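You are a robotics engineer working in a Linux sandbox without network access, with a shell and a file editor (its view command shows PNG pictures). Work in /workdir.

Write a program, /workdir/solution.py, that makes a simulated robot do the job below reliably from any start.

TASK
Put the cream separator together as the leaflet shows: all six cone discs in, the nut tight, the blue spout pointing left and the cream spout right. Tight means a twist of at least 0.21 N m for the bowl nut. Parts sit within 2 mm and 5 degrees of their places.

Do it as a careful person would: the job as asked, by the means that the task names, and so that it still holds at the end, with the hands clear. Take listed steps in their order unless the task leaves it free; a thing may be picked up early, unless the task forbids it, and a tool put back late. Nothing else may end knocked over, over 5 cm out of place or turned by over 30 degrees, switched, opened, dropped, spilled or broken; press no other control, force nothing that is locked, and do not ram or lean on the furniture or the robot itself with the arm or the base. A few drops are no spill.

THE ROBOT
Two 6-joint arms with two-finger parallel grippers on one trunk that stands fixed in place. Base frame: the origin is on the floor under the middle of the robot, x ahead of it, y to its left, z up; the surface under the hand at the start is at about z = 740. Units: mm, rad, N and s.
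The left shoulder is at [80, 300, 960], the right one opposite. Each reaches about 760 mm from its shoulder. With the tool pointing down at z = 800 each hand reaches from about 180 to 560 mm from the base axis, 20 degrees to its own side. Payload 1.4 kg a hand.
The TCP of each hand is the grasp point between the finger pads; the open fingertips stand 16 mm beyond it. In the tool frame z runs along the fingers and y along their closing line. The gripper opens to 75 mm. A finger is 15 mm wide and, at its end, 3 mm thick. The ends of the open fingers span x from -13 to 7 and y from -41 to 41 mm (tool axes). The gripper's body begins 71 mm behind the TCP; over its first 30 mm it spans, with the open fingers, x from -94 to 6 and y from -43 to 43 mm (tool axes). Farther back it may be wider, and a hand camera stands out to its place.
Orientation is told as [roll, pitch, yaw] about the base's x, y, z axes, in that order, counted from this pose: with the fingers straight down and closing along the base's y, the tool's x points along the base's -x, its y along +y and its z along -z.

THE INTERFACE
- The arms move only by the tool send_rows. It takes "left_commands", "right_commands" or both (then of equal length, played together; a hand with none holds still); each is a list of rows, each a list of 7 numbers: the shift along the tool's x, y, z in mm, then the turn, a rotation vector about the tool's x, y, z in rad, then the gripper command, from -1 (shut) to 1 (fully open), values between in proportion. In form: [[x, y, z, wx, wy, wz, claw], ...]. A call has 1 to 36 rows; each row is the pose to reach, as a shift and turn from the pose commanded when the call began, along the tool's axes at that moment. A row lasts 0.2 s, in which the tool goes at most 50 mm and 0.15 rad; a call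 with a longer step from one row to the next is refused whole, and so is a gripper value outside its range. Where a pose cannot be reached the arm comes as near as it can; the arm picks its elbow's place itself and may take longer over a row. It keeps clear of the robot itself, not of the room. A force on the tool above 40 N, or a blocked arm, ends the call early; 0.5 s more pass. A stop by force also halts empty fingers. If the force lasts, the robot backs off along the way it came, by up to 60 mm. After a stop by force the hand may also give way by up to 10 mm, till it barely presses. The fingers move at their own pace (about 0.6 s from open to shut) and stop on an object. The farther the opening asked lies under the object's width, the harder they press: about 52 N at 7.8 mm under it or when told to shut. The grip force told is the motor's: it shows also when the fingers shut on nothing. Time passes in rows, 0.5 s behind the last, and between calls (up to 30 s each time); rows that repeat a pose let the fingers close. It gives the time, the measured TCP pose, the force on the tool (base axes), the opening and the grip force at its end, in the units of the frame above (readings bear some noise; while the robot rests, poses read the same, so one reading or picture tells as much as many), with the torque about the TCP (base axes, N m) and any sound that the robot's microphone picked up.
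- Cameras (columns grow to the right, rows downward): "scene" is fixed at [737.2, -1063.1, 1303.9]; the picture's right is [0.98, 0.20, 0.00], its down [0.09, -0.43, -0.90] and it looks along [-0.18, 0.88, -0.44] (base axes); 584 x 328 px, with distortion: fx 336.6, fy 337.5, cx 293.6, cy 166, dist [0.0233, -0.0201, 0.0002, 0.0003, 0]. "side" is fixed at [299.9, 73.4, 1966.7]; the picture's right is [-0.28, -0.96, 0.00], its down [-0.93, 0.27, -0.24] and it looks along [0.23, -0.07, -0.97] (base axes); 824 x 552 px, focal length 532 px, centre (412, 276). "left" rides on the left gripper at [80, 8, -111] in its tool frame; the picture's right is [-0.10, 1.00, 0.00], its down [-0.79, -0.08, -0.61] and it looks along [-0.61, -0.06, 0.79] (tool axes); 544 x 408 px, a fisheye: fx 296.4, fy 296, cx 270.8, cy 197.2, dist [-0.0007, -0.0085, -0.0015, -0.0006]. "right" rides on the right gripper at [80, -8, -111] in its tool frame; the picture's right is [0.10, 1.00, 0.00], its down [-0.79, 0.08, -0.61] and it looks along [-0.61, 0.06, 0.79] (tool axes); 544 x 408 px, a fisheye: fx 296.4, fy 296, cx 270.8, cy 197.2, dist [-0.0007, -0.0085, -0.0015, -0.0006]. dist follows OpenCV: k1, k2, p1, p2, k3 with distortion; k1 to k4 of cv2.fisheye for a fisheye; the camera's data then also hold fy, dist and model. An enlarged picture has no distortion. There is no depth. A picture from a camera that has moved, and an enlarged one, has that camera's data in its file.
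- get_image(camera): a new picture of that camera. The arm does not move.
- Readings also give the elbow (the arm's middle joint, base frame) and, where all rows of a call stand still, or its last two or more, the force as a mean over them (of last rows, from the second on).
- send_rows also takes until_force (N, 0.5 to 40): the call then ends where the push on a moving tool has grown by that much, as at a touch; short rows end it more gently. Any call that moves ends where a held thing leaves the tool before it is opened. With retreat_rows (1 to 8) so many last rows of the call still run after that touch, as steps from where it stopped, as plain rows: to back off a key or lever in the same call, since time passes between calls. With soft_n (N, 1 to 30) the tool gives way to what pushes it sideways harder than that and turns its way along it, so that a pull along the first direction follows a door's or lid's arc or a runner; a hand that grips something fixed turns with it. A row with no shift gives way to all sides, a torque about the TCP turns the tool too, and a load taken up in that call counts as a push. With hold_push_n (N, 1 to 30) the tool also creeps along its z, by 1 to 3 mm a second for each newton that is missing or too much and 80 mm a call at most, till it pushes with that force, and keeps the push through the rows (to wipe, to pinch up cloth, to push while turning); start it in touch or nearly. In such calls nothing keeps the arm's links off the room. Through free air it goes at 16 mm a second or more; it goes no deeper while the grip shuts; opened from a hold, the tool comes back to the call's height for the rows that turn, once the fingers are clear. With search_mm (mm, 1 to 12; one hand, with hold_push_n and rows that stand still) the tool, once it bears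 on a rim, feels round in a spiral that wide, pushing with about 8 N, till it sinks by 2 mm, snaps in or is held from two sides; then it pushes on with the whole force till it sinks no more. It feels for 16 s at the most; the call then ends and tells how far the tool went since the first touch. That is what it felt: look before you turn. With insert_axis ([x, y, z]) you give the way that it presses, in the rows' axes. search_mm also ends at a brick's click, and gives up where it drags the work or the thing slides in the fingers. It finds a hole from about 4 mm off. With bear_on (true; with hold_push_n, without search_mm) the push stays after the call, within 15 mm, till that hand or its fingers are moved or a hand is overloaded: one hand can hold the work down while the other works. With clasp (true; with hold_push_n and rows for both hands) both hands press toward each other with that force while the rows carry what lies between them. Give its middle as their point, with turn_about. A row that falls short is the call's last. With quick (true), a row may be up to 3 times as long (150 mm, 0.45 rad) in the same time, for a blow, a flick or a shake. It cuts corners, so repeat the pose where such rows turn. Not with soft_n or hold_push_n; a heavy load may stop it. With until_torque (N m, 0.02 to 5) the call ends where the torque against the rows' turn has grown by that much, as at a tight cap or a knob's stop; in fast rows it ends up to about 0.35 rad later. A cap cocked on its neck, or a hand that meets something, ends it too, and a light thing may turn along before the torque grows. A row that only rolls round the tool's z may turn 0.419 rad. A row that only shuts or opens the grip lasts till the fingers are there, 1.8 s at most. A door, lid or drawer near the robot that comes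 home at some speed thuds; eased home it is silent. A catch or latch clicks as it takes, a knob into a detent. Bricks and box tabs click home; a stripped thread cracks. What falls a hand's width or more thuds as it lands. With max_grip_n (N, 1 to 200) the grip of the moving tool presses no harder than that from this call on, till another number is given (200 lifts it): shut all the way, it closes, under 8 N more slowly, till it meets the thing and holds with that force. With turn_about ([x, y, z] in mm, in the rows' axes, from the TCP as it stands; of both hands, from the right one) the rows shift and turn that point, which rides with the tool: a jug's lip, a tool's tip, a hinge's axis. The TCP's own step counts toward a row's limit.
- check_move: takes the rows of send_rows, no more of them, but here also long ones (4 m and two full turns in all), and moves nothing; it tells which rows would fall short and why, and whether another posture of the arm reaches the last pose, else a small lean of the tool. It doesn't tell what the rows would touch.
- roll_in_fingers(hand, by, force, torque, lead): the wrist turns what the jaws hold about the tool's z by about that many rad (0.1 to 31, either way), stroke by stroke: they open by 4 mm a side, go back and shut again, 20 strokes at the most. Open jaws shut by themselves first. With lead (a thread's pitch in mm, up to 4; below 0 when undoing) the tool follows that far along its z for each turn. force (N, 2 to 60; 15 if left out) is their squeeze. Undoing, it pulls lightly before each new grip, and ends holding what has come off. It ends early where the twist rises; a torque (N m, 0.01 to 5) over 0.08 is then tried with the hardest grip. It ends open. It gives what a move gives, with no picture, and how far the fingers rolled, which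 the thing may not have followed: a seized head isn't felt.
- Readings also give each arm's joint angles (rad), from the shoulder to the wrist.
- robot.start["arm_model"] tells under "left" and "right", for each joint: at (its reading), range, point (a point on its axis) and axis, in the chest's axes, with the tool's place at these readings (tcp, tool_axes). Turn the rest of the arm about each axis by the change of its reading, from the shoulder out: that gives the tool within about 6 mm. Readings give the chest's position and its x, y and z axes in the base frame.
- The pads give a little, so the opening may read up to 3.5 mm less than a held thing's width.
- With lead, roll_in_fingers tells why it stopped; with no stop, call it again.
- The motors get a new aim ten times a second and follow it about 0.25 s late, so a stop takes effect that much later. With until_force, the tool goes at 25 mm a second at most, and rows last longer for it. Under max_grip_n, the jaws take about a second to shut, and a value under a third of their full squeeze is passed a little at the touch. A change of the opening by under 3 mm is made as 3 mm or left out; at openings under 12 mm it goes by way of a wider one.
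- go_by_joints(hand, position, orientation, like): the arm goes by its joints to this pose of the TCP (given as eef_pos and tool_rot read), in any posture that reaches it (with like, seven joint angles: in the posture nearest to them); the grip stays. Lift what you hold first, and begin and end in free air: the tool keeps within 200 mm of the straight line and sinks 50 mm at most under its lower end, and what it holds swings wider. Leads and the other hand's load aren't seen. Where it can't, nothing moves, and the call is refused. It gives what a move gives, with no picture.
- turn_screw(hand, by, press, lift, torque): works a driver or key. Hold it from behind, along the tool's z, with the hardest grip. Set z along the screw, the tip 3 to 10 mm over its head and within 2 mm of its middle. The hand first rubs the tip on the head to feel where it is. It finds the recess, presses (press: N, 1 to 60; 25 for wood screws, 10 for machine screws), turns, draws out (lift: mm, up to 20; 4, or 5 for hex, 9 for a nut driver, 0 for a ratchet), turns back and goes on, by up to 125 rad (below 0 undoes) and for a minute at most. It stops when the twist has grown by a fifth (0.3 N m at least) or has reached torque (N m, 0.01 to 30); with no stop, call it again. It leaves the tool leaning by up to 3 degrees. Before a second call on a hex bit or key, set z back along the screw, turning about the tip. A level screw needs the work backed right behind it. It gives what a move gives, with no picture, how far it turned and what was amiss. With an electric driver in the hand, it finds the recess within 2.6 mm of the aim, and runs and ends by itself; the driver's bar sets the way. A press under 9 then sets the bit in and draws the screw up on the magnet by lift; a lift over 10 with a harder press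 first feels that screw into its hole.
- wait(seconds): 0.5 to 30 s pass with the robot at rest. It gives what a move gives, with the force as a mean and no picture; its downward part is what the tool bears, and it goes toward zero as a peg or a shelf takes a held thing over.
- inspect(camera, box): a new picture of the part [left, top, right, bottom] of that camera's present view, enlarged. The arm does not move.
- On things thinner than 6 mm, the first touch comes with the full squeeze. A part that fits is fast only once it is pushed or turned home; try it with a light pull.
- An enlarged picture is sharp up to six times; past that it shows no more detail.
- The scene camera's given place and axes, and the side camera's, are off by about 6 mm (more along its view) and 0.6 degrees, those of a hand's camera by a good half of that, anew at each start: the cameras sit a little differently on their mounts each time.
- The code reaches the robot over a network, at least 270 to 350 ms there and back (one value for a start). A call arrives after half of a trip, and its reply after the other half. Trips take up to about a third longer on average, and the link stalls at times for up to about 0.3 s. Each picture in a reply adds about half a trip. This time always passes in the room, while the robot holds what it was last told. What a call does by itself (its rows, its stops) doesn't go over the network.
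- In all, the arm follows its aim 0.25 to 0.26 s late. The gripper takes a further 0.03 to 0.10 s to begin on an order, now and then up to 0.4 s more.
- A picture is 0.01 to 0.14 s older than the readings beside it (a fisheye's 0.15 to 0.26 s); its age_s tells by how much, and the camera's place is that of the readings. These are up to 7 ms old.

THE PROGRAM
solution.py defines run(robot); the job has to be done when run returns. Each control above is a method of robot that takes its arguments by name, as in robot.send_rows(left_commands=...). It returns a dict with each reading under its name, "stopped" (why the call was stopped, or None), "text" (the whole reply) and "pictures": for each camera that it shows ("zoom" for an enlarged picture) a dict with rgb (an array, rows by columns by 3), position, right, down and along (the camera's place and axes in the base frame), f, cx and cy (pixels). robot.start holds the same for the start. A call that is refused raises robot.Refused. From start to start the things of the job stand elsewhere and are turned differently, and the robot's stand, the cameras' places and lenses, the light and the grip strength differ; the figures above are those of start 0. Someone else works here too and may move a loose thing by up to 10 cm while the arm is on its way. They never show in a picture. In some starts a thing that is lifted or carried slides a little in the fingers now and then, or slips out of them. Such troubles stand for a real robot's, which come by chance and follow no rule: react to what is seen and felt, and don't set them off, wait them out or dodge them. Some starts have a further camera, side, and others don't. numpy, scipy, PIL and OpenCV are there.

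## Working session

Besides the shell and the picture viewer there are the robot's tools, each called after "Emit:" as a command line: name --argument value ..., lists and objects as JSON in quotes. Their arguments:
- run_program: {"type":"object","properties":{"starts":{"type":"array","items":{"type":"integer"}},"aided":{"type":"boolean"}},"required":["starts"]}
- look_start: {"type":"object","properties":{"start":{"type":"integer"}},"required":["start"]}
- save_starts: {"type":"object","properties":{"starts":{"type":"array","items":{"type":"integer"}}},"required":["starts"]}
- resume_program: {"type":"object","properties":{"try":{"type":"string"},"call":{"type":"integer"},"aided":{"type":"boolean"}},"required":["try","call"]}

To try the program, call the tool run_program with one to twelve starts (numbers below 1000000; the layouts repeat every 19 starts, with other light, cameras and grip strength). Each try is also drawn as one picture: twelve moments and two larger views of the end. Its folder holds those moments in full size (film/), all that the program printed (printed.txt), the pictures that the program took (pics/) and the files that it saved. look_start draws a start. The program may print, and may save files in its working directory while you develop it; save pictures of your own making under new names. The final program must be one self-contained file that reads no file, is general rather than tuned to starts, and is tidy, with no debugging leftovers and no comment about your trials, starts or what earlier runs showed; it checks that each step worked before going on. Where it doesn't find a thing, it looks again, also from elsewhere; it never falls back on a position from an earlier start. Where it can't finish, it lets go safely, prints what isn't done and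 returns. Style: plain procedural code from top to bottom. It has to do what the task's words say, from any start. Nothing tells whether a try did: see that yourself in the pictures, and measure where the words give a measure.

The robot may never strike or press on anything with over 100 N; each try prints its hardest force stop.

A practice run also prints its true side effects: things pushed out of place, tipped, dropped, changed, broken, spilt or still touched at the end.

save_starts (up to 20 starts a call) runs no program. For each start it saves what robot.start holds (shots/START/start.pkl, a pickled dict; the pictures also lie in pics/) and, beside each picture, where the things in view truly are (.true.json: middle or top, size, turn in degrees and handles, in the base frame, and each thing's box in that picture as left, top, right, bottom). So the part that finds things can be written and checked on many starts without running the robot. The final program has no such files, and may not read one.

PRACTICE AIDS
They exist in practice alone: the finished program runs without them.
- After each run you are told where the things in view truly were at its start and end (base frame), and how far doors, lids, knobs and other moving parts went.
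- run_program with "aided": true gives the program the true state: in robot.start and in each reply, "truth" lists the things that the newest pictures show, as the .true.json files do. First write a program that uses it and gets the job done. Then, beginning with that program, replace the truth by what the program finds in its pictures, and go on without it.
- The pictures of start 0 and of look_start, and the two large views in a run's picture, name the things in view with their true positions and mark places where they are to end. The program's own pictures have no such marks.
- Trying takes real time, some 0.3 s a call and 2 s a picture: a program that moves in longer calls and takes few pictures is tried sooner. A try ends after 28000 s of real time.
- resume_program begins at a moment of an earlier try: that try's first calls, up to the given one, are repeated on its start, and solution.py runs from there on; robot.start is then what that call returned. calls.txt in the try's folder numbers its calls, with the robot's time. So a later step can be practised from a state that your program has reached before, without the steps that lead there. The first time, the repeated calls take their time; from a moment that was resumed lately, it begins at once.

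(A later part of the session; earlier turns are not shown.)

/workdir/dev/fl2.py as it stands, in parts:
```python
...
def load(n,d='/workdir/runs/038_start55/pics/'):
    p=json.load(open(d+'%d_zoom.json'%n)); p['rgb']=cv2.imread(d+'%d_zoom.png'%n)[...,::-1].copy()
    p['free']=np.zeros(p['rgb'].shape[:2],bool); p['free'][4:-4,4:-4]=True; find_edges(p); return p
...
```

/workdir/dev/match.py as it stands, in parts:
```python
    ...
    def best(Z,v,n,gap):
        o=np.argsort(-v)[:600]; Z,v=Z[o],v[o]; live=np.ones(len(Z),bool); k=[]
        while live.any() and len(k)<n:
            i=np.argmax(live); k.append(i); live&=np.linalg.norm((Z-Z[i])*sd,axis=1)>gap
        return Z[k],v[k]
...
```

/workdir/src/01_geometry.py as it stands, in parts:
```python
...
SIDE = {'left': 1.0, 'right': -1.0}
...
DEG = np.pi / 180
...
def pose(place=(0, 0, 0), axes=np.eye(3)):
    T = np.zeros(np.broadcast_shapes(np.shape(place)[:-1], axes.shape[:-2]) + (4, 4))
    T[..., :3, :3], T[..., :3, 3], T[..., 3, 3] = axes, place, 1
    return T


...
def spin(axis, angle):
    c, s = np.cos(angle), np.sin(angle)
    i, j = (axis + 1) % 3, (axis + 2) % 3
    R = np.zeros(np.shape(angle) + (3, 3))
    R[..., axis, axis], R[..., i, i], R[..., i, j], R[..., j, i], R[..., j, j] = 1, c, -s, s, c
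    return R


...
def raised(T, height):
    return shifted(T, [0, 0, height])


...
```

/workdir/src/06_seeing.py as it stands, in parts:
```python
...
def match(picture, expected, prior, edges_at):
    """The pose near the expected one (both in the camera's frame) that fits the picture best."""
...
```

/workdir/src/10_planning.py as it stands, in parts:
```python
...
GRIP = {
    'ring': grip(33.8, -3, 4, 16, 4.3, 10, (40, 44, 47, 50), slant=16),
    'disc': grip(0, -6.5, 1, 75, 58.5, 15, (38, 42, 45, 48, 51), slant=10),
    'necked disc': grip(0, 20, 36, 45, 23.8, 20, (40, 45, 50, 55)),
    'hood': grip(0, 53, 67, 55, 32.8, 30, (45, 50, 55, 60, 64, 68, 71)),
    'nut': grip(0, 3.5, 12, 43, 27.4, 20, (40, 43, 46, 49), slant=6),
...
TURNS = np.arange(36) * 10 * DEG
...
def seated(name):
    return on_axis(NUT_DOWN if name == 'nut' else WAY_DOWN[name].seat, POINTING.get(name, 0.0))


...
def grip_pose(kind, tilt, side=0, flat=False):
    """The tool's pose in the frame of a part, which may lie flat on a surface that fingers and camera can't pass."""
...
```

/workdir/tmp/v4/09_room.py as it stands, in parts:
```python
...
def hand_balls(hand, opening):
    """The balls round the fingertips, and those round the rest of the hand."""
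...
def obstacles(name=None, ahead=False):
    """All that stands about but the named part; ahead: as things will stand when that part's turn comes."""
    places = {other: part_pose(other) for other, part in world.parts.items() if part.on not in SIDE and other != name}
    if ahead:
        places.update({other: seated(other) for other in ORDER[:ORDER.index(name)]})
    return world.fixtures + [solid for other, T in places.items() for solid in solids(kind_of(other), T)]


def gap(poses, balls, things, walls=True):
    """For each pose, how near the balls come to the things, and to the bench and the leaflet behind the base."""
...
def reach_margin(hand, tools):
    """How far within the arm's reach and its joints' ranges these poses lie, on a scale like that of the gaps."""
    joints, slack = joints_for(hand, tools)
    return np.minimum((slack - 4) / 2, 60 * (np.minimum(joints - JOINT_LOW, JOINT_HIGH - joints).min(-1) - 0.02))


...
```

```bash
cd /workdir/dev; cat > fl1.py <<'E'
exec(open('tub3.py').read().split("def spout_views")[0])
for run in (102,105,108,110,96,100):
    d='/workdir/runs/046_start%d'%run; n=[int(re.match(r'\[(\d+)',l)[1]) for l in open(d+'/trace.txt') if 'CHECKPOINT float' in l][0]
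    w=pickle.load(open(d+'/world_%03d.pkl'%n,'rb')); w.pop('_start'); vars(world).update(w); th=obstacles('float'); T=seated('float'); s=''
    for low,op in ((14,26),(16,22)):
        GRIP['float'].low=low; s+=' ||'
        for tilt in (47,51,55,59):
            tools=T@pose(axes=spin(2,TURNS))@grip_pose('float',tilt*DEG); best=None
            for h in SIDE:
                m=np.minimum(reach_margin(h,tools),reach_margin(h,raised(tools,30))); i=m.argmax()
                if best is None or m[i]>best[0]: best=(m[i],gap(tools[i][None],np.vstack(hand_balls(h,op)),[t for t in th if t[0]=='chamber'],walls=False)[0])
            s+=' %d: r%.0f g%.1f'%(tilt,*best)
    print(run,s)
E
python fl1.py
```

```text
102  || 47: r-12 g5.7 51: r-3 g4.6 55: r5 g2.5 59: r14 g0.5 || 47: r-12 g7.6 51: r-3 g6.2 55: r5 g4.6 59: r14 g2.5
105  || 47: r-2 g4.8 51: r6 g3.4 55: r15 g2.3 59: r23 g0.5 || 47: r-3 g6.4 51: r6 g5.4 55: r15 g3.7 59: r23 g2.3
108  || 47: r-4 g5.9 51: r5 g4.6 55: r14 g2.5 59: r22 g0.5 || 47: r-4 g7.9 51: r5 g6.2 55: r14 g4.6 59: r22 g2.5
110  || 47: r-1 g5.1 51: r7 g3.9 55: r16 g2.8 59: r24 g0.5 || 47: r-2 g6.8 51: r7 g5.4 55: r16 g4.1 59: r24 g2.5
96  || 47: r14 g5.5 51: r23 g4.3 55: r31 g2.5 59: r39 g0.5 || 47: r14 g7.5 51: r23 g6.2 55: r31 g4.5 59: r39 g2.5
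100  || 47: r12 g5.1 51: r21 g3.9 55: r29 g2.8 59: r37 g1.0 || 47: r12 g7.1 51: r20 g5.4 55: r29 g4.1 59: r37 g3.0
```

```bash
cd /workdir && wc -l src/*.py && cat src/01_geometry.py src/02_shapes.py src/03_pictures.py src/04_arm.py src/05_belief.py
```

```text
   88 src/01_geometry.py
  134 src/02_shapes.py
  148 src/03_pictures.py
   41 src/04_arm.py
  161 src/05_belief.py
  206 src/06_seeing.py
  144 src/07_finding.py
  127 src/08_moving.py
  140 src/09_room.py
  244 src/10_planning.py
  443 src/11_handling.py
  117 src/12_job.py
 1993 total
"""Puts the cream separator together. Units: mm, rad, N. Poses are 4 x 4 matrices."""
from itertools import product
from types import SimpleNamespace

import cv2
import numpy as np
from scipy.ndimage import gaussian_filter1d
from scipy.spatial.transform import Rotation

TABLE = 740.0
SIDE = {'left': 1.0, 'right': -1.0}
DOWN = np.diag([-1.0, 1.0, -1.0])
DEG = np.pi / 180


# ---------------------------------------------------------------- poses

def pose(place=(0, 0, 0), axes=np.eye(3)):
    T = np.zeros(np.broadcast_shapes(np.shape(place)[:-1], axes.shape[:-2]) + (4, 4))
    T[..., :3, :3], T[..., :3, 3], T[..., 3, 3] = axes, place, 1
    return T


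def turn(vector):
    return cv2.Rodrigues(np.array(vector, float))[0]


def turn_vector(axes):
    return Rotation.from_matrix(axes).as_rotvec()


def spin(axis, angle):
    c, s = np.cos(angle), np.sin(angle)
    i, j = (axis + 1) % 3, (axis + 2) % 3
    R = np.zeros(np.shape(angle) + (3, 3))
    R[..., axis, axis], R[..., i, i], R[..., i, j], R[..., j, i], R[..., j, j] = 1, c, -s, s, c
    return R


def inverse(T):
    return pose(-T[:3, 3] @ T[:3, :3], T[:3, :3].T)


def carry_points(T, points):
    if T.ndim > 2:
        return points @ np.swapaxes(T[..., :3, :3], -1, -2) + T[..., None, :3, 3]
    return np.asarray(points, float) @ T[:3, :3].T + T[:3, 3]


def shifted(T, shift):
    return pose(T[..., :3, 3] + shift, T[..., :3, :3])


def raised(T, height):
    return shifted(T, [0, 0, height])


def nudged(T, change):
    """T shifted by change[:3] and turned about its own origin by change[3:], in the outer frame's axes."""
    return pose(T[..., :3, 3] + change[:3], turn(change[3:]) @ T[..., :3, :3])


def difference(T, origin):
    return np.r_[T[:3, 3] - origin[:3, 3], turn_vector(T[:3, :3] @ origin[:3, :3].T)]


def wrap(angle):
    return (angle + np.pi) % (2 * np.pi) - np.pi


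def yaw_of(T):
    return np.arctan2(T[1, 0], T[0, 0])


def lean_of(T):
    return np.arccos(np.clip(T[2, 2], -1, 1))


def circle(radius, height, count):
    angle = np.arange(count) * 2 * np.pi / count
    return np.c_[radius * np.cos(angle), radius * np.sin(angle), np.full(count, height)]


def tool_axes(tilt, heading):
    """Fingers tilted from straight down toward the heading, closing along a level line."""
    return spin(2, heading) @ spin(1, -tilt) @ DOWN


# ---------------------------------------------------------------- shapes of the parts
# Every part is a turned shape: (radius, height, edge weight) round its section, anticlockwise.

SECTION = {
    'base': [(0, 0, 0), (72, 0, .6), (71.8, 7.6, .6), (50, 16, 0), (43, 35, 0), (42, 94, 0), (61.4, 94, 1), (61.5, 106, 1),
             (58.5, 106, .7), (58.5, 100, 0), (37, 100, 0), (37, 108, 1), (31, 108, .5), (31, 110.5, .7), (16, 128, .7),
             (8.85, 128, .5), (8.85, 186, .5), (7.35, 189, 1), (0, 189, 0)],
    'ring': [(31.6, 0, 1), (36, 0, 1), (36, 4, 1), (31.6, 4, 1)],
    'disc': [(28, 0, 0), (30, 0, 1), (30, 1.45, 1), (16, 18.1, 1), (9.5, 18.1, 1), (9.5, 16.5, 0), (15, 16.5, 0)],
    'necked disc': [(28, 0, 0), (30, 0, 1), (30, 1.45, 1), (16, 18.1, 1), (12.5, 18.1, .5), (12.5, 36.2, 1),
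                    (9.5, 36.2, 1), (9.5, 16.5, 0), (15, 16.5, 0)],
    'hood': [(32, 0, 0), (35, 0, 1), (35, 30, 1), (16.5, 52, 1), (16.5, 67, 1), (9.45, 67, 1), (9.45, 50, 0),
             (32, 28, 0)],
    'nut': [(9.3, 0, 0), (15.1, 0, 1), (15.1, 12, 1), (9.3, 12, 1)],
    'milk spout': [(48, 0, 0), (57, 0, .5), (57, 6, 0), (61.5, 6, 1), (61.5, 42, 1), (58.4, 42.2, 1), (58.4, 9, 0),
                   (50.3, 8.6, .3), (33, 60, 1), (30.7, 60.1, 1)],
    'cream spout': [(49, 0, 0), (57, 0, .5), (57, 6, 0), (61.5, 6, 1), (61.45, 42, 1), (58.4, 42.2, 1), (58.4, 9.5, 0),
                    (51, 9.5, .3), (21.1, 42.3, 1), (18.5, 42, 1)],
    'chamber': [(0, 0, 0), (56.6, 0, .5), (56.6, 6, 0), (61.5, 6, 1), (61.45, 9, 1), (36.05, 26, 1), (35.95, 56, 1),
                (33, 56.1, 1), (33, 26, .5), (0, 26, 0)],
    'float': [(0, 0.7, 0), (29, 0.7, 1), (29, 8.5, 1), (5.9, 12, .5), (5.9, 24.3, 1), (0, 24.3, 0)],
    'can': [(0, 0, 0), (31, 0, .3), (31, 8, 0), (38, 8, .01), (66.2, 24.5, .3), (81.7, 42, 1), (87, 84, .01),
            (88.6, 86, 1), (84.5, 86, 1), (78.5, 43.5, .3), (30, 9, 0), (0, 9, 0)],
    'tube': [(0, 0, 0), (7, 0, .01), (7, 68, .01), (5.6, 71.9, .01), (2.2, 74.4, .01), (0, 74.4, 0)],
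    'board': [(0, 0, 0), (56, 0, 0), (56, 8, 0), (0, 8, 0)],
    'peg': [(0, 0, 0), (12, 0, 0), (12, 41, 0), (0, 41, 0)],
    'bar': [(0, 0, 0), (4.5, 0, 0), (4.5, 36, 0), (0, 36, 0)],
    'crank': [(0, 0, 0), (20, 0, 0), (20, 92, 0), (0, 92, 0)],
    'handle': [(0, 0, 0), (11, 0, 0), (11, 135, 0), (0, 135, 0)],
}
SECTION = {kind: np.array(rows, float) for kind, rows in SECTION.items()}
TUBE = pose((61.5, 0, 22), spin(1, np.pi / 2 + 0.134))
RADIUS = {kind: rows[:, 0].max() for kind, rows in SECTION.items()}
HEIGHT = {kind: rows[:, 1].max() for kind, rows in SECTION.items()}
DISCS = [f'disc {n}' for n in range(1, 7)]
ORDER = ['ring', *DISCS, 'necked disc', 'hood', 'nut', 'milk spout', 'cream spout', 'chamber', 'float', 'can']
POINTING = {'milk spout': np.pi / 2, 'cream spout': -np.pi / 2}

# A finger's outline as the hand's camera sees it, in tool axes, y counted outward from its pad.
FINGER_INNER = np.array([(6.7, 0, 14.6), (-4.6, 0, 14.9), (-19.5, 0, -2.8), (-32.2, 0, -24)])
FINGER_OUTER = np.array([(6.4, 2.7, 15), (6.4, 7.55, -11.9), (6.6, 16, -32.6), (6.5, 23, -48.9), (10.1, 22.7, -58.9)])


def kind_of(name):
    return 'disc' if name in DISCS else name


def solids(kind, T):
    """The turned shapes that make up a part, each with its pose."""
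    return [(kind, T), ('tube', T @ TUBE)] if kind in POINTING else [(kind, T)]


def hidden(points, eye, section):
    """Which points a turned shape hides from the eye (all in the shape's frame)."""
    sight = eye - points
    r0, z0 = section[:, 0:1], section[:, 1:2]
    r1, z1 = np.roll(r0, -1), np.roll(z0, -1)
    z1 = np.where(np.abs(z1 - z0) < 0.02, z0 + 0.02, z1)
    slope = (r1 - r0) / (z1 - z0)
    u, v = r0 + slope * (points[:, 2] - z0), slope * sight[:, 2]
    a = (sight[:, :2] ** 2).sum(1) - v * v
    b = (points[:, :2] * sight[:, :2]).sum(1) - u * v
    c = (points[:, :2] ** 2).sum(1) - u * u
    covered = np.zeros(len(points), bool)
    with np.errstate(all='ignore'):
        root = np.sqrt(b * b - a * c)
        for s in ((-b - root) / a, (-b + root) / a):
            z = points[:, 2] + s * sight[:, 2]
            covered |= ((s > 0) & (s < 1) & ((z - z0) * (z - z1) < 0)).any(0)
    return covered


def unblocked(points, blockers):
    """Which points none of the turned shapes hides (points and poses in the camera's frame)."""
    shown = np.ones(len(points), bool)
    for shape, T in blockers:
        shown &= ~hidden(carry_points(inverse(T), points), inverse(T)[:3, 3], SECTION[shape])
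    return shown


def turned_edges(kind, eye, step):
    """The edges of a turned shape that show from the eye: points, directions and weights in its frame."""
    section = SECTION[kind]
    corner, weight = section[:, :2], section[:, 2]
    run = np.roll(corner, -1, 0) - corner
    length = np.linalg.norm(run, axis=1)
    normal = np.c_[run[:, 1], -run[:, 0]] / length[:, None]
    rows = []
    for i in np.flatnonzero(weight):
        count = max(12, int(2 * np.pi * corner[i, 0] / step))
        angle = np.arange(count) * 2 * np.pi / count
        toward = np.c_[eye[0] * np.cos(angle) + eye[1] * np.sin(angle), np.full(count, eye[2])] - corner[i]
        crease = (toward @ normal[i] > 0) & (toward @ normal[i - 1] > 0)
        strength = weight[i] * np.where(crease, 0.05 if kind == 'ring' else 0.6, 1)
        rows.append(np.c_[angle, strength, np.tile(np.r_[corner[i], normal[i] + normal[i - 1], 0, 0, 1], (count, 1))])
        if normal[i, 0] < 0.2 or length[i] < 2 or not weight[(i + 1) % len(weight)]:
            continue
        graze = (normal[i] @ corner[i] - normal[i, 1] * eye[2]) / (normal[i, 0] * np.hypot(*eye[:2]) + 1e-9)
        if abs(graze) < 0.98:
            count = max(1, int(length[i] / step))
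            along = corner[i] + (np.arange(count)[:, None] + 0.5) / count * run[i]
            for sign in (-1, 1):
                angle = np.arctan2(eye[1], eye[0]) + sign * np.arccos(graze)
                rows.append(np.c_[np.tile([angle, 1], (count, 1)), along,
                                  np.tile(np.r_[normal[i], run[i] / length[i], 0], (count, 1))])
    angle, strength, r, z, out_r, out_z, run_r, run_z, around = np.vstack(rows).T
    c, s = np.cos(angle), np.sin(angle)
    points = np.c_[r * c, r * s, z]
    shown = ~hidden(points + 0.1 * np.c_[out_r * c, out_r * s, out_z], eye, section)
    return points[shown], np.c_[run_r * c - around * s, run_r * s + around * c, run_z][shown], strength[shown]


def part_edges(kind, shape, T, step, blockers):
    """The edges of one of a part's solids that show past its other solid and the blockers, in the part's frame.
    T and the blockers' poses are in the camera's frame."""
    local = dict(solids(kind, np.eye(4)))[shape]
    points, directions, weights = turned_edges(shape, inverse(T @ local)[:3, 3], step)
    shown = unblocked(0.998 * carry_points(T @ local, points), [s for s in solids(kind, T) if s[0] != shape] + blockers)
    return carry_points(local, points[shown]), directions[shown] @ local[:3, :3].T, weights[shown]


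def finger_edges(opening):
    points, directions = [], []
    tip = FINGER_OUTER[0] * [1, 0, 1] + [[0, 0.5, 0], [0, 2, 0]]
    for line, counts in ((FINGER_INNER, (3, 10, 5)), (FINGER_OUTER, (10, 6, 3, 3)), (tip, (4,))):
        for a, b, count in zip(line, line[1:], counts):
            along = a + (np.arange(count)[:, None] + 0.5) / count * (b - a) + [0, opening / 2, 0]
            for sign in (1, -1):
                points.append(along * [1, sign, 1])
                directions.append(np.tile((b - a) / np.linalg.norm(b - a) * [1, sign, 1], (count, 1)))
    points = np.vstack(points)
    return points, np.vstack(directions), np.ones(len(points))


# ---------------------------------------------------------------- pictures and edges

BINS = 12


def project(picture, points):
    """Pixels of points given in the camera's frame."""
    x, y, z = np.moveaxis(points, -1, 0)
    if picture.get('model') == 'fisheye':
        r = np.hypot(x, y) + 1e-9
        angle = np.arctan2(r, z)
        scale = angle * np.polyval([*picture['dist'][::-1], 1], angle ** 2) / r
    else:
        scale = 1 / np.maximum(z, 1)
        if picture.get('dist') is not None:
            scale = scale * np.polyval([*picture['dist'][1::-1], 1], np.minimum((x * x + y * y) * scale ** 2, 2))
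    return np.stack([picture['f'] * x * scale + picture['cx'],
                     picture.get('fy', picture['f']) * y * scale + picture['cy']], -1)


def camera_pose(picture):
    u, _, vt = np.linalg.svd(np.array([picture['right'], picture['down'], picture['along']], float).T)
    return pose(picture['position'], u @ vt)


def sample(image, pixels):
    pixels = pixels.astype(np.float32)
    return cv2.remap(image, pixels[..., 0], pixels[..., 1], cv2.INTER_LINEAR, borderMode=cv2.BORDER_REPLICATE)


def find_edges(picture):
    """Adds a softened picture, and maps of its thin edges and of their directions."""
    soft = cv2.GaussianBlur(np.sqrt(picture['rgb'].astype(np.float32) + 4), (0, 0), 0.9)
    gx, gy = cv2.Sobel(soft, -1, 1, 0) / 8, cv2.Sobel(soft, -1, 0, 1) / 8
    xx, xy, yy = [cv2.GaussianBlur(a.sum(2), (0, 0), 0.8) for a in (gx * gx, gx * gy, gy * gy)]
    size, angle = np.sqrt(np.hypot(xx - yy, 2 * xy)), 0.5 * np.arctan2(2 * xy, xx - yy)
    noise = float(np.percentile(np.sqrt(xx + yy), 35))
    grid = np.stack(np.meshgrid(np.arange(size.shape[1]), np.arange(size.shape[0])), -1).astype(np.float32)
    across = np.stack([np.cos(angle), np.sin(angle)], -1)
    near = {k: sample(size, grid + k * across) for k in (-3, -1, 1, 3)}
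    sharp = size - 0.7 * np.minimum(near[3], near[-3])
    edge = (size >= np.maximum(near[1], near[-1])) * sharp ** 2 / (sharp ** 2 + (2 * noise + 0.03) ** 2)
    edge = edge / np.abs(across).max(2) * picture['free']
    picture.update(soft=soft, noise=noise, levels={}, thin=edge, direction=angle * BINS / np.pi % BINS)


def edge_level(picture, blur):
    """The edges of each direction, spread by `blur` pixels, less their local mean so that clutter scores nothing."""
    if blur not in picture['levels']:
        shrink, maps = max(1, blur // 2), []
        for k in range(BINS):
            off = BINS / 2 - np.abs(np.abs(picture['direction'] - k) - BINS / 2)
            edge = picture['thin'] * np.clip(1.5 - off, 0, 1)
            edge = edge[:edge.shape[0] // shrink * shrink, :edge.shape[1] // shrink * shrink]
            edge = cv2.resize(edge, None, fx=1 / shrink, fy=1 / shrink, interpolation=cv2.INTER_AREA)
            edge = np.minimum(cv2.GaussianBlur(edge, (0, 0), blur / shrink) * blur * 2.5, 1)
            window = (8 * blur // shrink) | 1
            maps.append(np.pad(edge - 0.7 * cv2.blur(edge, (window, window)), 1))
        picture['levels'][blur] = shrink, np.array(maps, np.float16)
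    return picture['levels'][blur]


def edge_score(picture, blur, pixels, normals, weights):
    """How well outlines (one to each row of pixels) lie on the picture's edges, from 0 to about 0.7."""
    shrink, maps = edge_level(picture, blur)
    _, rows, columns = maps.shape
    direction = np.round(np.arctan2(normals[:, 1], normals[:, 0]) * BINS / np.pi).astype(np.int32) % BINS
    x = np.clip((pixels[..., 0] + 0.5) / shrink + 1, 0, columns - 1).astype(np.int32)
    y = np.clip((pixels[..., 1] + 0.5) / shrink + 1, 0, rows - 1).astype(np.int32)
    return maps.ravel()[(direction * rows + y) * columns + x] @ (weights / weights.sum()).astype(np.float32)


def drawn(picture, T, edges):
    """Edges of a body whose pose in the camera is T: pixels, normals, weights, and how the pixels move with T."""
    points = carry_points(T, edges[0])
    pixels = project(picture, points)
    rows, columns = picture['free'].shape
    at = np.clip(np.round(pixels).astype(int), 0, [columns - 1, rows - 1])
    keep = picture['free'][at[:, 1], at[:, 0]] & (points[:, 2] > 5)
    points, pixels = points[keep], pixels[keep]
    slope = np.stack([project(picture, points + 0.05 * e) - pixels for e in np.eye(3)], -1) / 0.05
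    along = np.einsum('nij,nj->ni', slope, edges[1][keep] @ T[:3, :3].T)
    normals = np.c_[along[:, 1], -along[:, 0]] / (np.linalg.norm(along, axis=1, keepdims=True) + 1e-9)
    moves = np.concatenate([slope, np.cross((points - T[:3, 3])[:, None], slope)], -1)
    return pixels, normals, edges[2][keep], moves


def best_few(guesses, scores, count, scale, gap):
    order = np.argsort(-scores)[:600]
    guesses, scores = guesses[order], scores[order]
    alive, kept = np.ones(len(order), bool), []
    while alive.any() and len(kept) < count:
        kept.append(np.argmax(alive))
        alive &= np.linalg.norm((guesses - guesses[kept[-1]]) * scale, axis=1) > gap
    return guesses[kept], scores[kept]


def search(picture, pixels, normals, weights, moves):
    """The best few changes, in standard deviations, that lay the outline on the picture's edges; coarse to fine."""
    across = np.einsum('ni,nik->nk', normals, moves)
    values, modes = np.linalg.eigh((across * weights[:, None]).T @ across / weights.sum())
    reach = np.sqrt(np.maximum(values[-6:], 1e-9))
    modes = modes[:, -6:]
    flat = (moves @ modes).reshape(-1, len(reach)).T.astype(np.float32)
    pixels = pixels.astype(np.float32)

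    def score(guesses, blur):
        placed = pixels + (guesses.astype(np.float32) @ flat).reshape(len(guesses), -1, 2)
        return edge_score(picture, blur, placed, normals, weights) - 0.004 * (guesses ** 2).sum(1)

    blur = 1
    while blur < 32 and np.prod(np.maximum(1, 5 * reach / blur)) > 6000:
        blur *= 2
    counts = np.maximum(1, np.round(5.2 * reach / blur)).astype(int)
    guesses = np.stack(np.meshgrid(*[(np.arange(n) - (n - 1) / 2) * 5.4 / n for n in counts]), -1)
    guesses = guesses.reshape(-1, len(reach))
    guesses = guesses[(guesses ** 2).sum(1) < 12]
    scores, count, dice = score(guesses, blur), 24, np.random.default_rng(0)
    while blur:
        guesses = best_few(guesses, scores, count, reach, 1.5 * blur)[0]
        finer = max(1, blur // 2)
        scores = score(guesses, finer)
        for spread in (0.6, 0.4, 0.25):
            tries = dice.normal(size=(len(guesses), 50, len(reach))) * spread * np.minimum(blur / reach, 1.3)
            tries += guesses[:, None]
            results = score(tries.reshape(-1, len(reach)), finer).reshape(len(guesses), -1)
            better = results.max(1) > scores
            guesses[better] = tries[np.arange(len(guesses)), results.argmax(1)][better]
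            scores = np.maximum(scores, results.max(1))
        blur, count = blur // 2, max(8, count * 2 // 3)
    return best_few(guesses, scores, 3, reach, 2)[0] @ modes.T


def edge_offsets(picture, pixels, normals, half):
    """How far along each normal the nearest clear edge lies, and how clear it is."""
    steps = np.arange(-half - 1, half + 2)
    line = pixels[:, None] + steps[:, None] * normals[:, None]
    sideways = np.c_[-normals[:, 1], normals[:, 0]][:, None]
    strip = sum(sample(picture['soft'], line + k * sideways) for k in (-2, -1, 0, 1, 2)) / 5
    contrast = np.linalg.norm(strip[:, 2:] - strip[:, :-2], axis=2)
    a, b, c = contrast[:, :-2], contrast[:, 1:-1], contrast[:, 2:]
    merit = ((b >= a) & (b > c)) * b / (b + 0.3) * np.exp(-0.5 * (steps[2:-2] / (0.6 * half)) ** 2)
    at = np.arange(len(merit)), merit.argmax(1)
    a, b, c = a[at], b[at], c[at]
    offsets = steps[2:-2][at[1]] + np.clip(0.5 * (a - c) / np.minimum(a - 2 * b + c, -1e-6), -0.5, 0.5)
    return offsets, (merit[at] > 0) * b * b / (b * b + (3 * picture['noise'] + 0.08) ** 2)


# ---------------------------------------------------------------- the arms' geometry

UPPER_ARM, FOREARM, FOREARM_BEND = 264.0, np.hypot(60, 245), np.arctan2(-60, 245)
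WRIST_TO_TCP = np.array([44, 0, 166.3])
CAMERA_ON_HAND = np.array([80.3, 8, -110.8])
JOINT_LOW = np.array([-2.5, -1.53, 0.04, -1.53, -1.53, -2.05])
JOINT_HIGH = np.array([2.5, 2.05, 3.05, 1.53, 1.53, 2.05])


def shoulder(hand):
    return np.array([60, 300 * SIDE[hand], 960])


def forward(joints):
    """The tool's pose, counted from the shoulder."""
    heading, lift, elbow, pitch, yaw, roll = joints
    swing = spin(2, heading)
    wrist = spin(1, lift + elbow + pitch)
    place = [20, 0, 0] + spin(1, lift)[:, 2] * UPPER_ARM + spin(1, lift + elbow) @ [-60, 0, 245] + wrist[:, 2] * 74
    axes = swing @ wrist @ spin(0, yaw) @ spin(2, roll)
    return pose(swing @ place + axes @ WRIST_TO_TCP, axes)


def backward(T, least=0):
    """The joints for tool poses counted from the shoulder, and how far the arm could still stretch; where that is
    under the least, the joints fall short."""
    x, y, z = np.moveaxis(T[..., :3, 3] - T[..., :3, :3] @ WRIST_TO_TCP, -1, 0)
    heading = np.arctan2(y, x)
    M = spin(2, -heading) @ T[..., :3, :3]
    pitch = np.arctan2(M[..., 0, 2], M[..., 2, 2]) % (2 * np.pi)
    out, up = np.hypot(x, y) - 20 - 74 * np.sin(pitch), z - 74 * np.cos(pitch)
    span = np.hypot(out, up)
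    kept = np.minimum(span, UPPER_ARM + FOREARM - least)
    bend = np.arccos(np.clip((kept ** 2 - UPPER_ARM ** 2 - FOREARM ** 2) / (2 * UPPER_ARM * FOREARM), -1, 1))
    lift = np.arctan2(out, up) - np.arctan2(FOREARM * np.sin(bend), UPPER_ARM + FOREARM * np.cos(bend))
    elbow = bend - FOREARM_BEND
    joints = [heading, lift, elbow, pitch - lift - elbow, -np.arcsin(np.clip(M[..., 1, 2], -1, 1)),
              np.arctan2(M[..., 1, 0], M[..., 1, 1])]
    return np.stack(joints, -1), UPPER_ARM + FOREARM - span


# ---------------------------------------------------------------- what is believed
# One Kalman filter holds all that is uncertain, six numbers to a slot: each arm's joint offsets, the seat of its
# shoulder and of its camera, its play at the last few pictures, and the pose of each part.

SLOTS, PLAY_SLOTS = 38, 8
SHOULDER_DROOP = -0.9 * DEG
DEAD_BAND = np.array([0.15, 0.38, 0.29, 0.28, 0.22, 0.21]) * DEG
world = SimpleNamespace()


def new_slot():
    world.used += 1
    return world.used - 1


def reset_slot(slot, spread, axes=np.eye(6)):
    span = slice(6 * slot, 6 * slot + 6)
    world.mean[slot] = 0
    world.cov[span] = world.cov[:, span] = 0
    world.cov[span, span] = axes @ np.diag(np.square(spread)) @ axes.T
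    return slot


def spread_of(across, up, lean, yaw=0.0):
    return [across, across, up, lean * DEG, lean * DEG, yaw * DEG]


def reset_lead(arm):
    """Each joint's aim lies ahead of it by its sag, and by its friction the way it moves."""
    arm.lead, arm.doubt = np.c_[np.zeros(6), DEAD_BAND], np.tile(np.diag([0.3 * DEG, 0.06 * DEG]) ** 2, (6, 1, 1))


def start_belief(robot):
    world.robot, world.used, world.parts, world.arms, world.tube_seen, world.fixtures = robot, 0, {}, {}, set(), []
    world.mean, world.cov = np.zeros((SLOTS, 6)), np.zeros((6 * SLOTS, 6 * SLOTS))
    world.slots = {name: new_slot() for name in ['base', *ORDER]}
    for hand in SIDE:
        world.arms[hand] = SimpleNamespace(
            offsets=reset_slot(new_slot(), np.array([0.7, 0.8, 0.8, 2.4, 1.6, 2.5]) * DEG),
            seat=reset_slot(new_slot(), spread_of(1.2, 1.2, 0.45)), lens=new_slot(),
            plays=[new_slot() for _ in range(PLAY_SLOTS)], moved=True, grip=1.0)
        reset_lead(world.arms[hand])
    note(robot.start)
    for hand, arm in world.arms.items():
        arm.aim, arm.mount = arm.read, inverse(arm.read) @ camera_pose(robot.start['pictures'][hand])
        arm.home, arm.home_joints = arm.read[:3, 3], arm.joints
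        arm.bias = arm.read[:3, :3] @ (CAMERA_ON_HAND * [1, SIDE[hand], 1] - arm.mount[:3, 3])
        arm.mount[:3, 3] = CAMERA_ON_HAND * [1, SIDE[hand], 1]
        reset_slot(arm.lens, [2, 2, 4.5, 0.3 * DEG, 0.3 * DEG, 0.3 * DEG], np.kron(np.eye(2), arm.mount[:3, :3]))
        world.mean[arm.seat] = np.r_[-arm.bias, 0, SHOULDER_DROOP, 0]


def note(reply):
    """Keeps the readings of a reply."""
    for hand, arm in world.arms.items():
        axes = Rotation.from_euler('xyz', reply[hand + '_tool_rot']).as_matrix() @ DOWN
        arm.read = pose(reply[hand + '_eef_pos'], axes)
        arm.joints = backward(shifted(arm.read, -shoulder(hand)))[0]
        arm.opening, arm.force = reply[hand + '_grip_width'], np.array(reply[hand + '_ft_force'])
        arm.torque = np.array(reply[hand + '_ft_torque'])
    return reply


def stance():
    return {hand: (arm.joints, arm.plays[0]) for hand, arm in world.arms.items()}


def seat_pose(hand):
    """The shoulder's pose, such that the TCP read true at the start, where the arm was zeroed."""
    arm = world.arms[hand]
    seat = nudged(pose(arm.home), world.mean[arm.seat])
    return seat @ pose(-forward(arm.home_joints + world.mean[arm.offsets])[:3, 3])


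def tool_pose(hand, then=None):
    """Where the tool truly is (or was, in an earlier stance)."""
    arm, (joints, play) = world.arms[hand], (then or stance())[hand]
    return nudged(seat_pose(hand) @ forward(joints + world.mean[arm.offsets]), world.mean[play])


def joints_for(hand, T):
    """What the joints read when the tool is truly at T, and how far the arm could still stretch."""
    arm = world.arms[hand]
    joints, slack = backward(inverse(seat_pose(hand)) @ nudged(T, -world.mean[arm.plays[0]]), least=2.2)
    return joints - world.mean[arm.offsets], slack


def lens_pose(hand):
    arm = world.arms[hand]
    return nudged(arm.mount, world.mean[arm.lens])


def eye_pose(picture):
    return tool_pose(picture['hand'], picture['stance']) @ lens_pose(picture['hand'])


def believe(name, on, T, spread):
    """From now on the part is at T on the bench (None), in a hand or on the base."""
    axes = np.kron(np.eye(2), T[:3, :3] if on in SIDE else np.eye(3))
    world.parts[name] = SimpleNamespace(kind=kind_of(name), on=on, T=T, slot=reset_slot(world.slots[name], spread, axes))


def loosen(name, spread):
    """Allows for a part having shifted that much since it was last seen."""
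    part = world.parts[name]
    axes, span = np.kron(np.eye(2), part.T[:3, :3]), slice(6 * part.slot, 6 * part.slot + 6)
    world.cov[span, span] += axes @ np.diag(np.square(spread)) @ axes.T


def slacken(name, shift, degrees):
    """Allows for a held part having slid that far in the fingers, and swung that far about them."""
    span = slice(6 * world.parts[name].slot, 6 * world.parts[name].slot + 6)
    swing = np.vstack([np.cross(local_pose(name)[:3, 3], np.eye(3)), np.eye(3)]) * degrees * DEG
    world.cov[span, span] += swing @ swing.T + np.diag(np.square(spread_of(shift, shift, 0)))


def local_pose(name):
    part = world.parts[name]
    return nudged(part.T, world.mean[part.slot])


def part_pose(name, then=None):
    on = world.parts[name].on
    return (np.eye(4) if on is None else tool_pose(on, then) if on in SIDE else part_pose(on, then)) @ local_pose(name)


def slots_of(name, then):
    if name is None:
        return set()
    if name in SIDE:
        return {world.arms[name].offsets, world.arms[name].seat, then[name][1]}
    return {world.parts[name].slot} | slots_of(world.parts[name].on, then)


def linearise(predict, slots):
    """A predicted pose, its covariance with the whole state, and its own."""
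    T, slope = predict(), np.zeros((6, 6 * SLOTS))
    for slot in slots:
        for k in range(6):
            world.mean[slot, k] += 1e-5
            slope[:, 6 * slot + k] = difference(predict(), T) / 1e-5
            world.mean[slot, k] -= 1e-5
    shared = world.cov @ slope.T
    return T, shared, slope @ shared


def learn(shared, prior, change, information):
    """Takes in that a predicted pose is better off by `change`, known with that information."""
    gain = np.linalg.solve(prior, shared.T).T
    world.mean += (gain @ change).reshape(-1, 6)
    world.cov -= gain @ (prior - np.linalg.inv(np.linalg.inv(prior) + information)) @ gain.T


def pin(name, height):
    """Takes in that a part stands level at this height."""
    T, shared, prior = linearise(lambda: local_pose(name), [world.parts[name].slot])
    information = np.diag([0, 0, 0.25 ** -2, (0.25 * DEG) ** -2, (0.25 * DEG) ** -2, 0])
    error = difference(pose([*T[:2, 3], height], spin(2, yaw_of(T))), T)
    learn(shared, prior, np.linalg.solve(information + np.linalg.inv(prior), information @ error), information)
```

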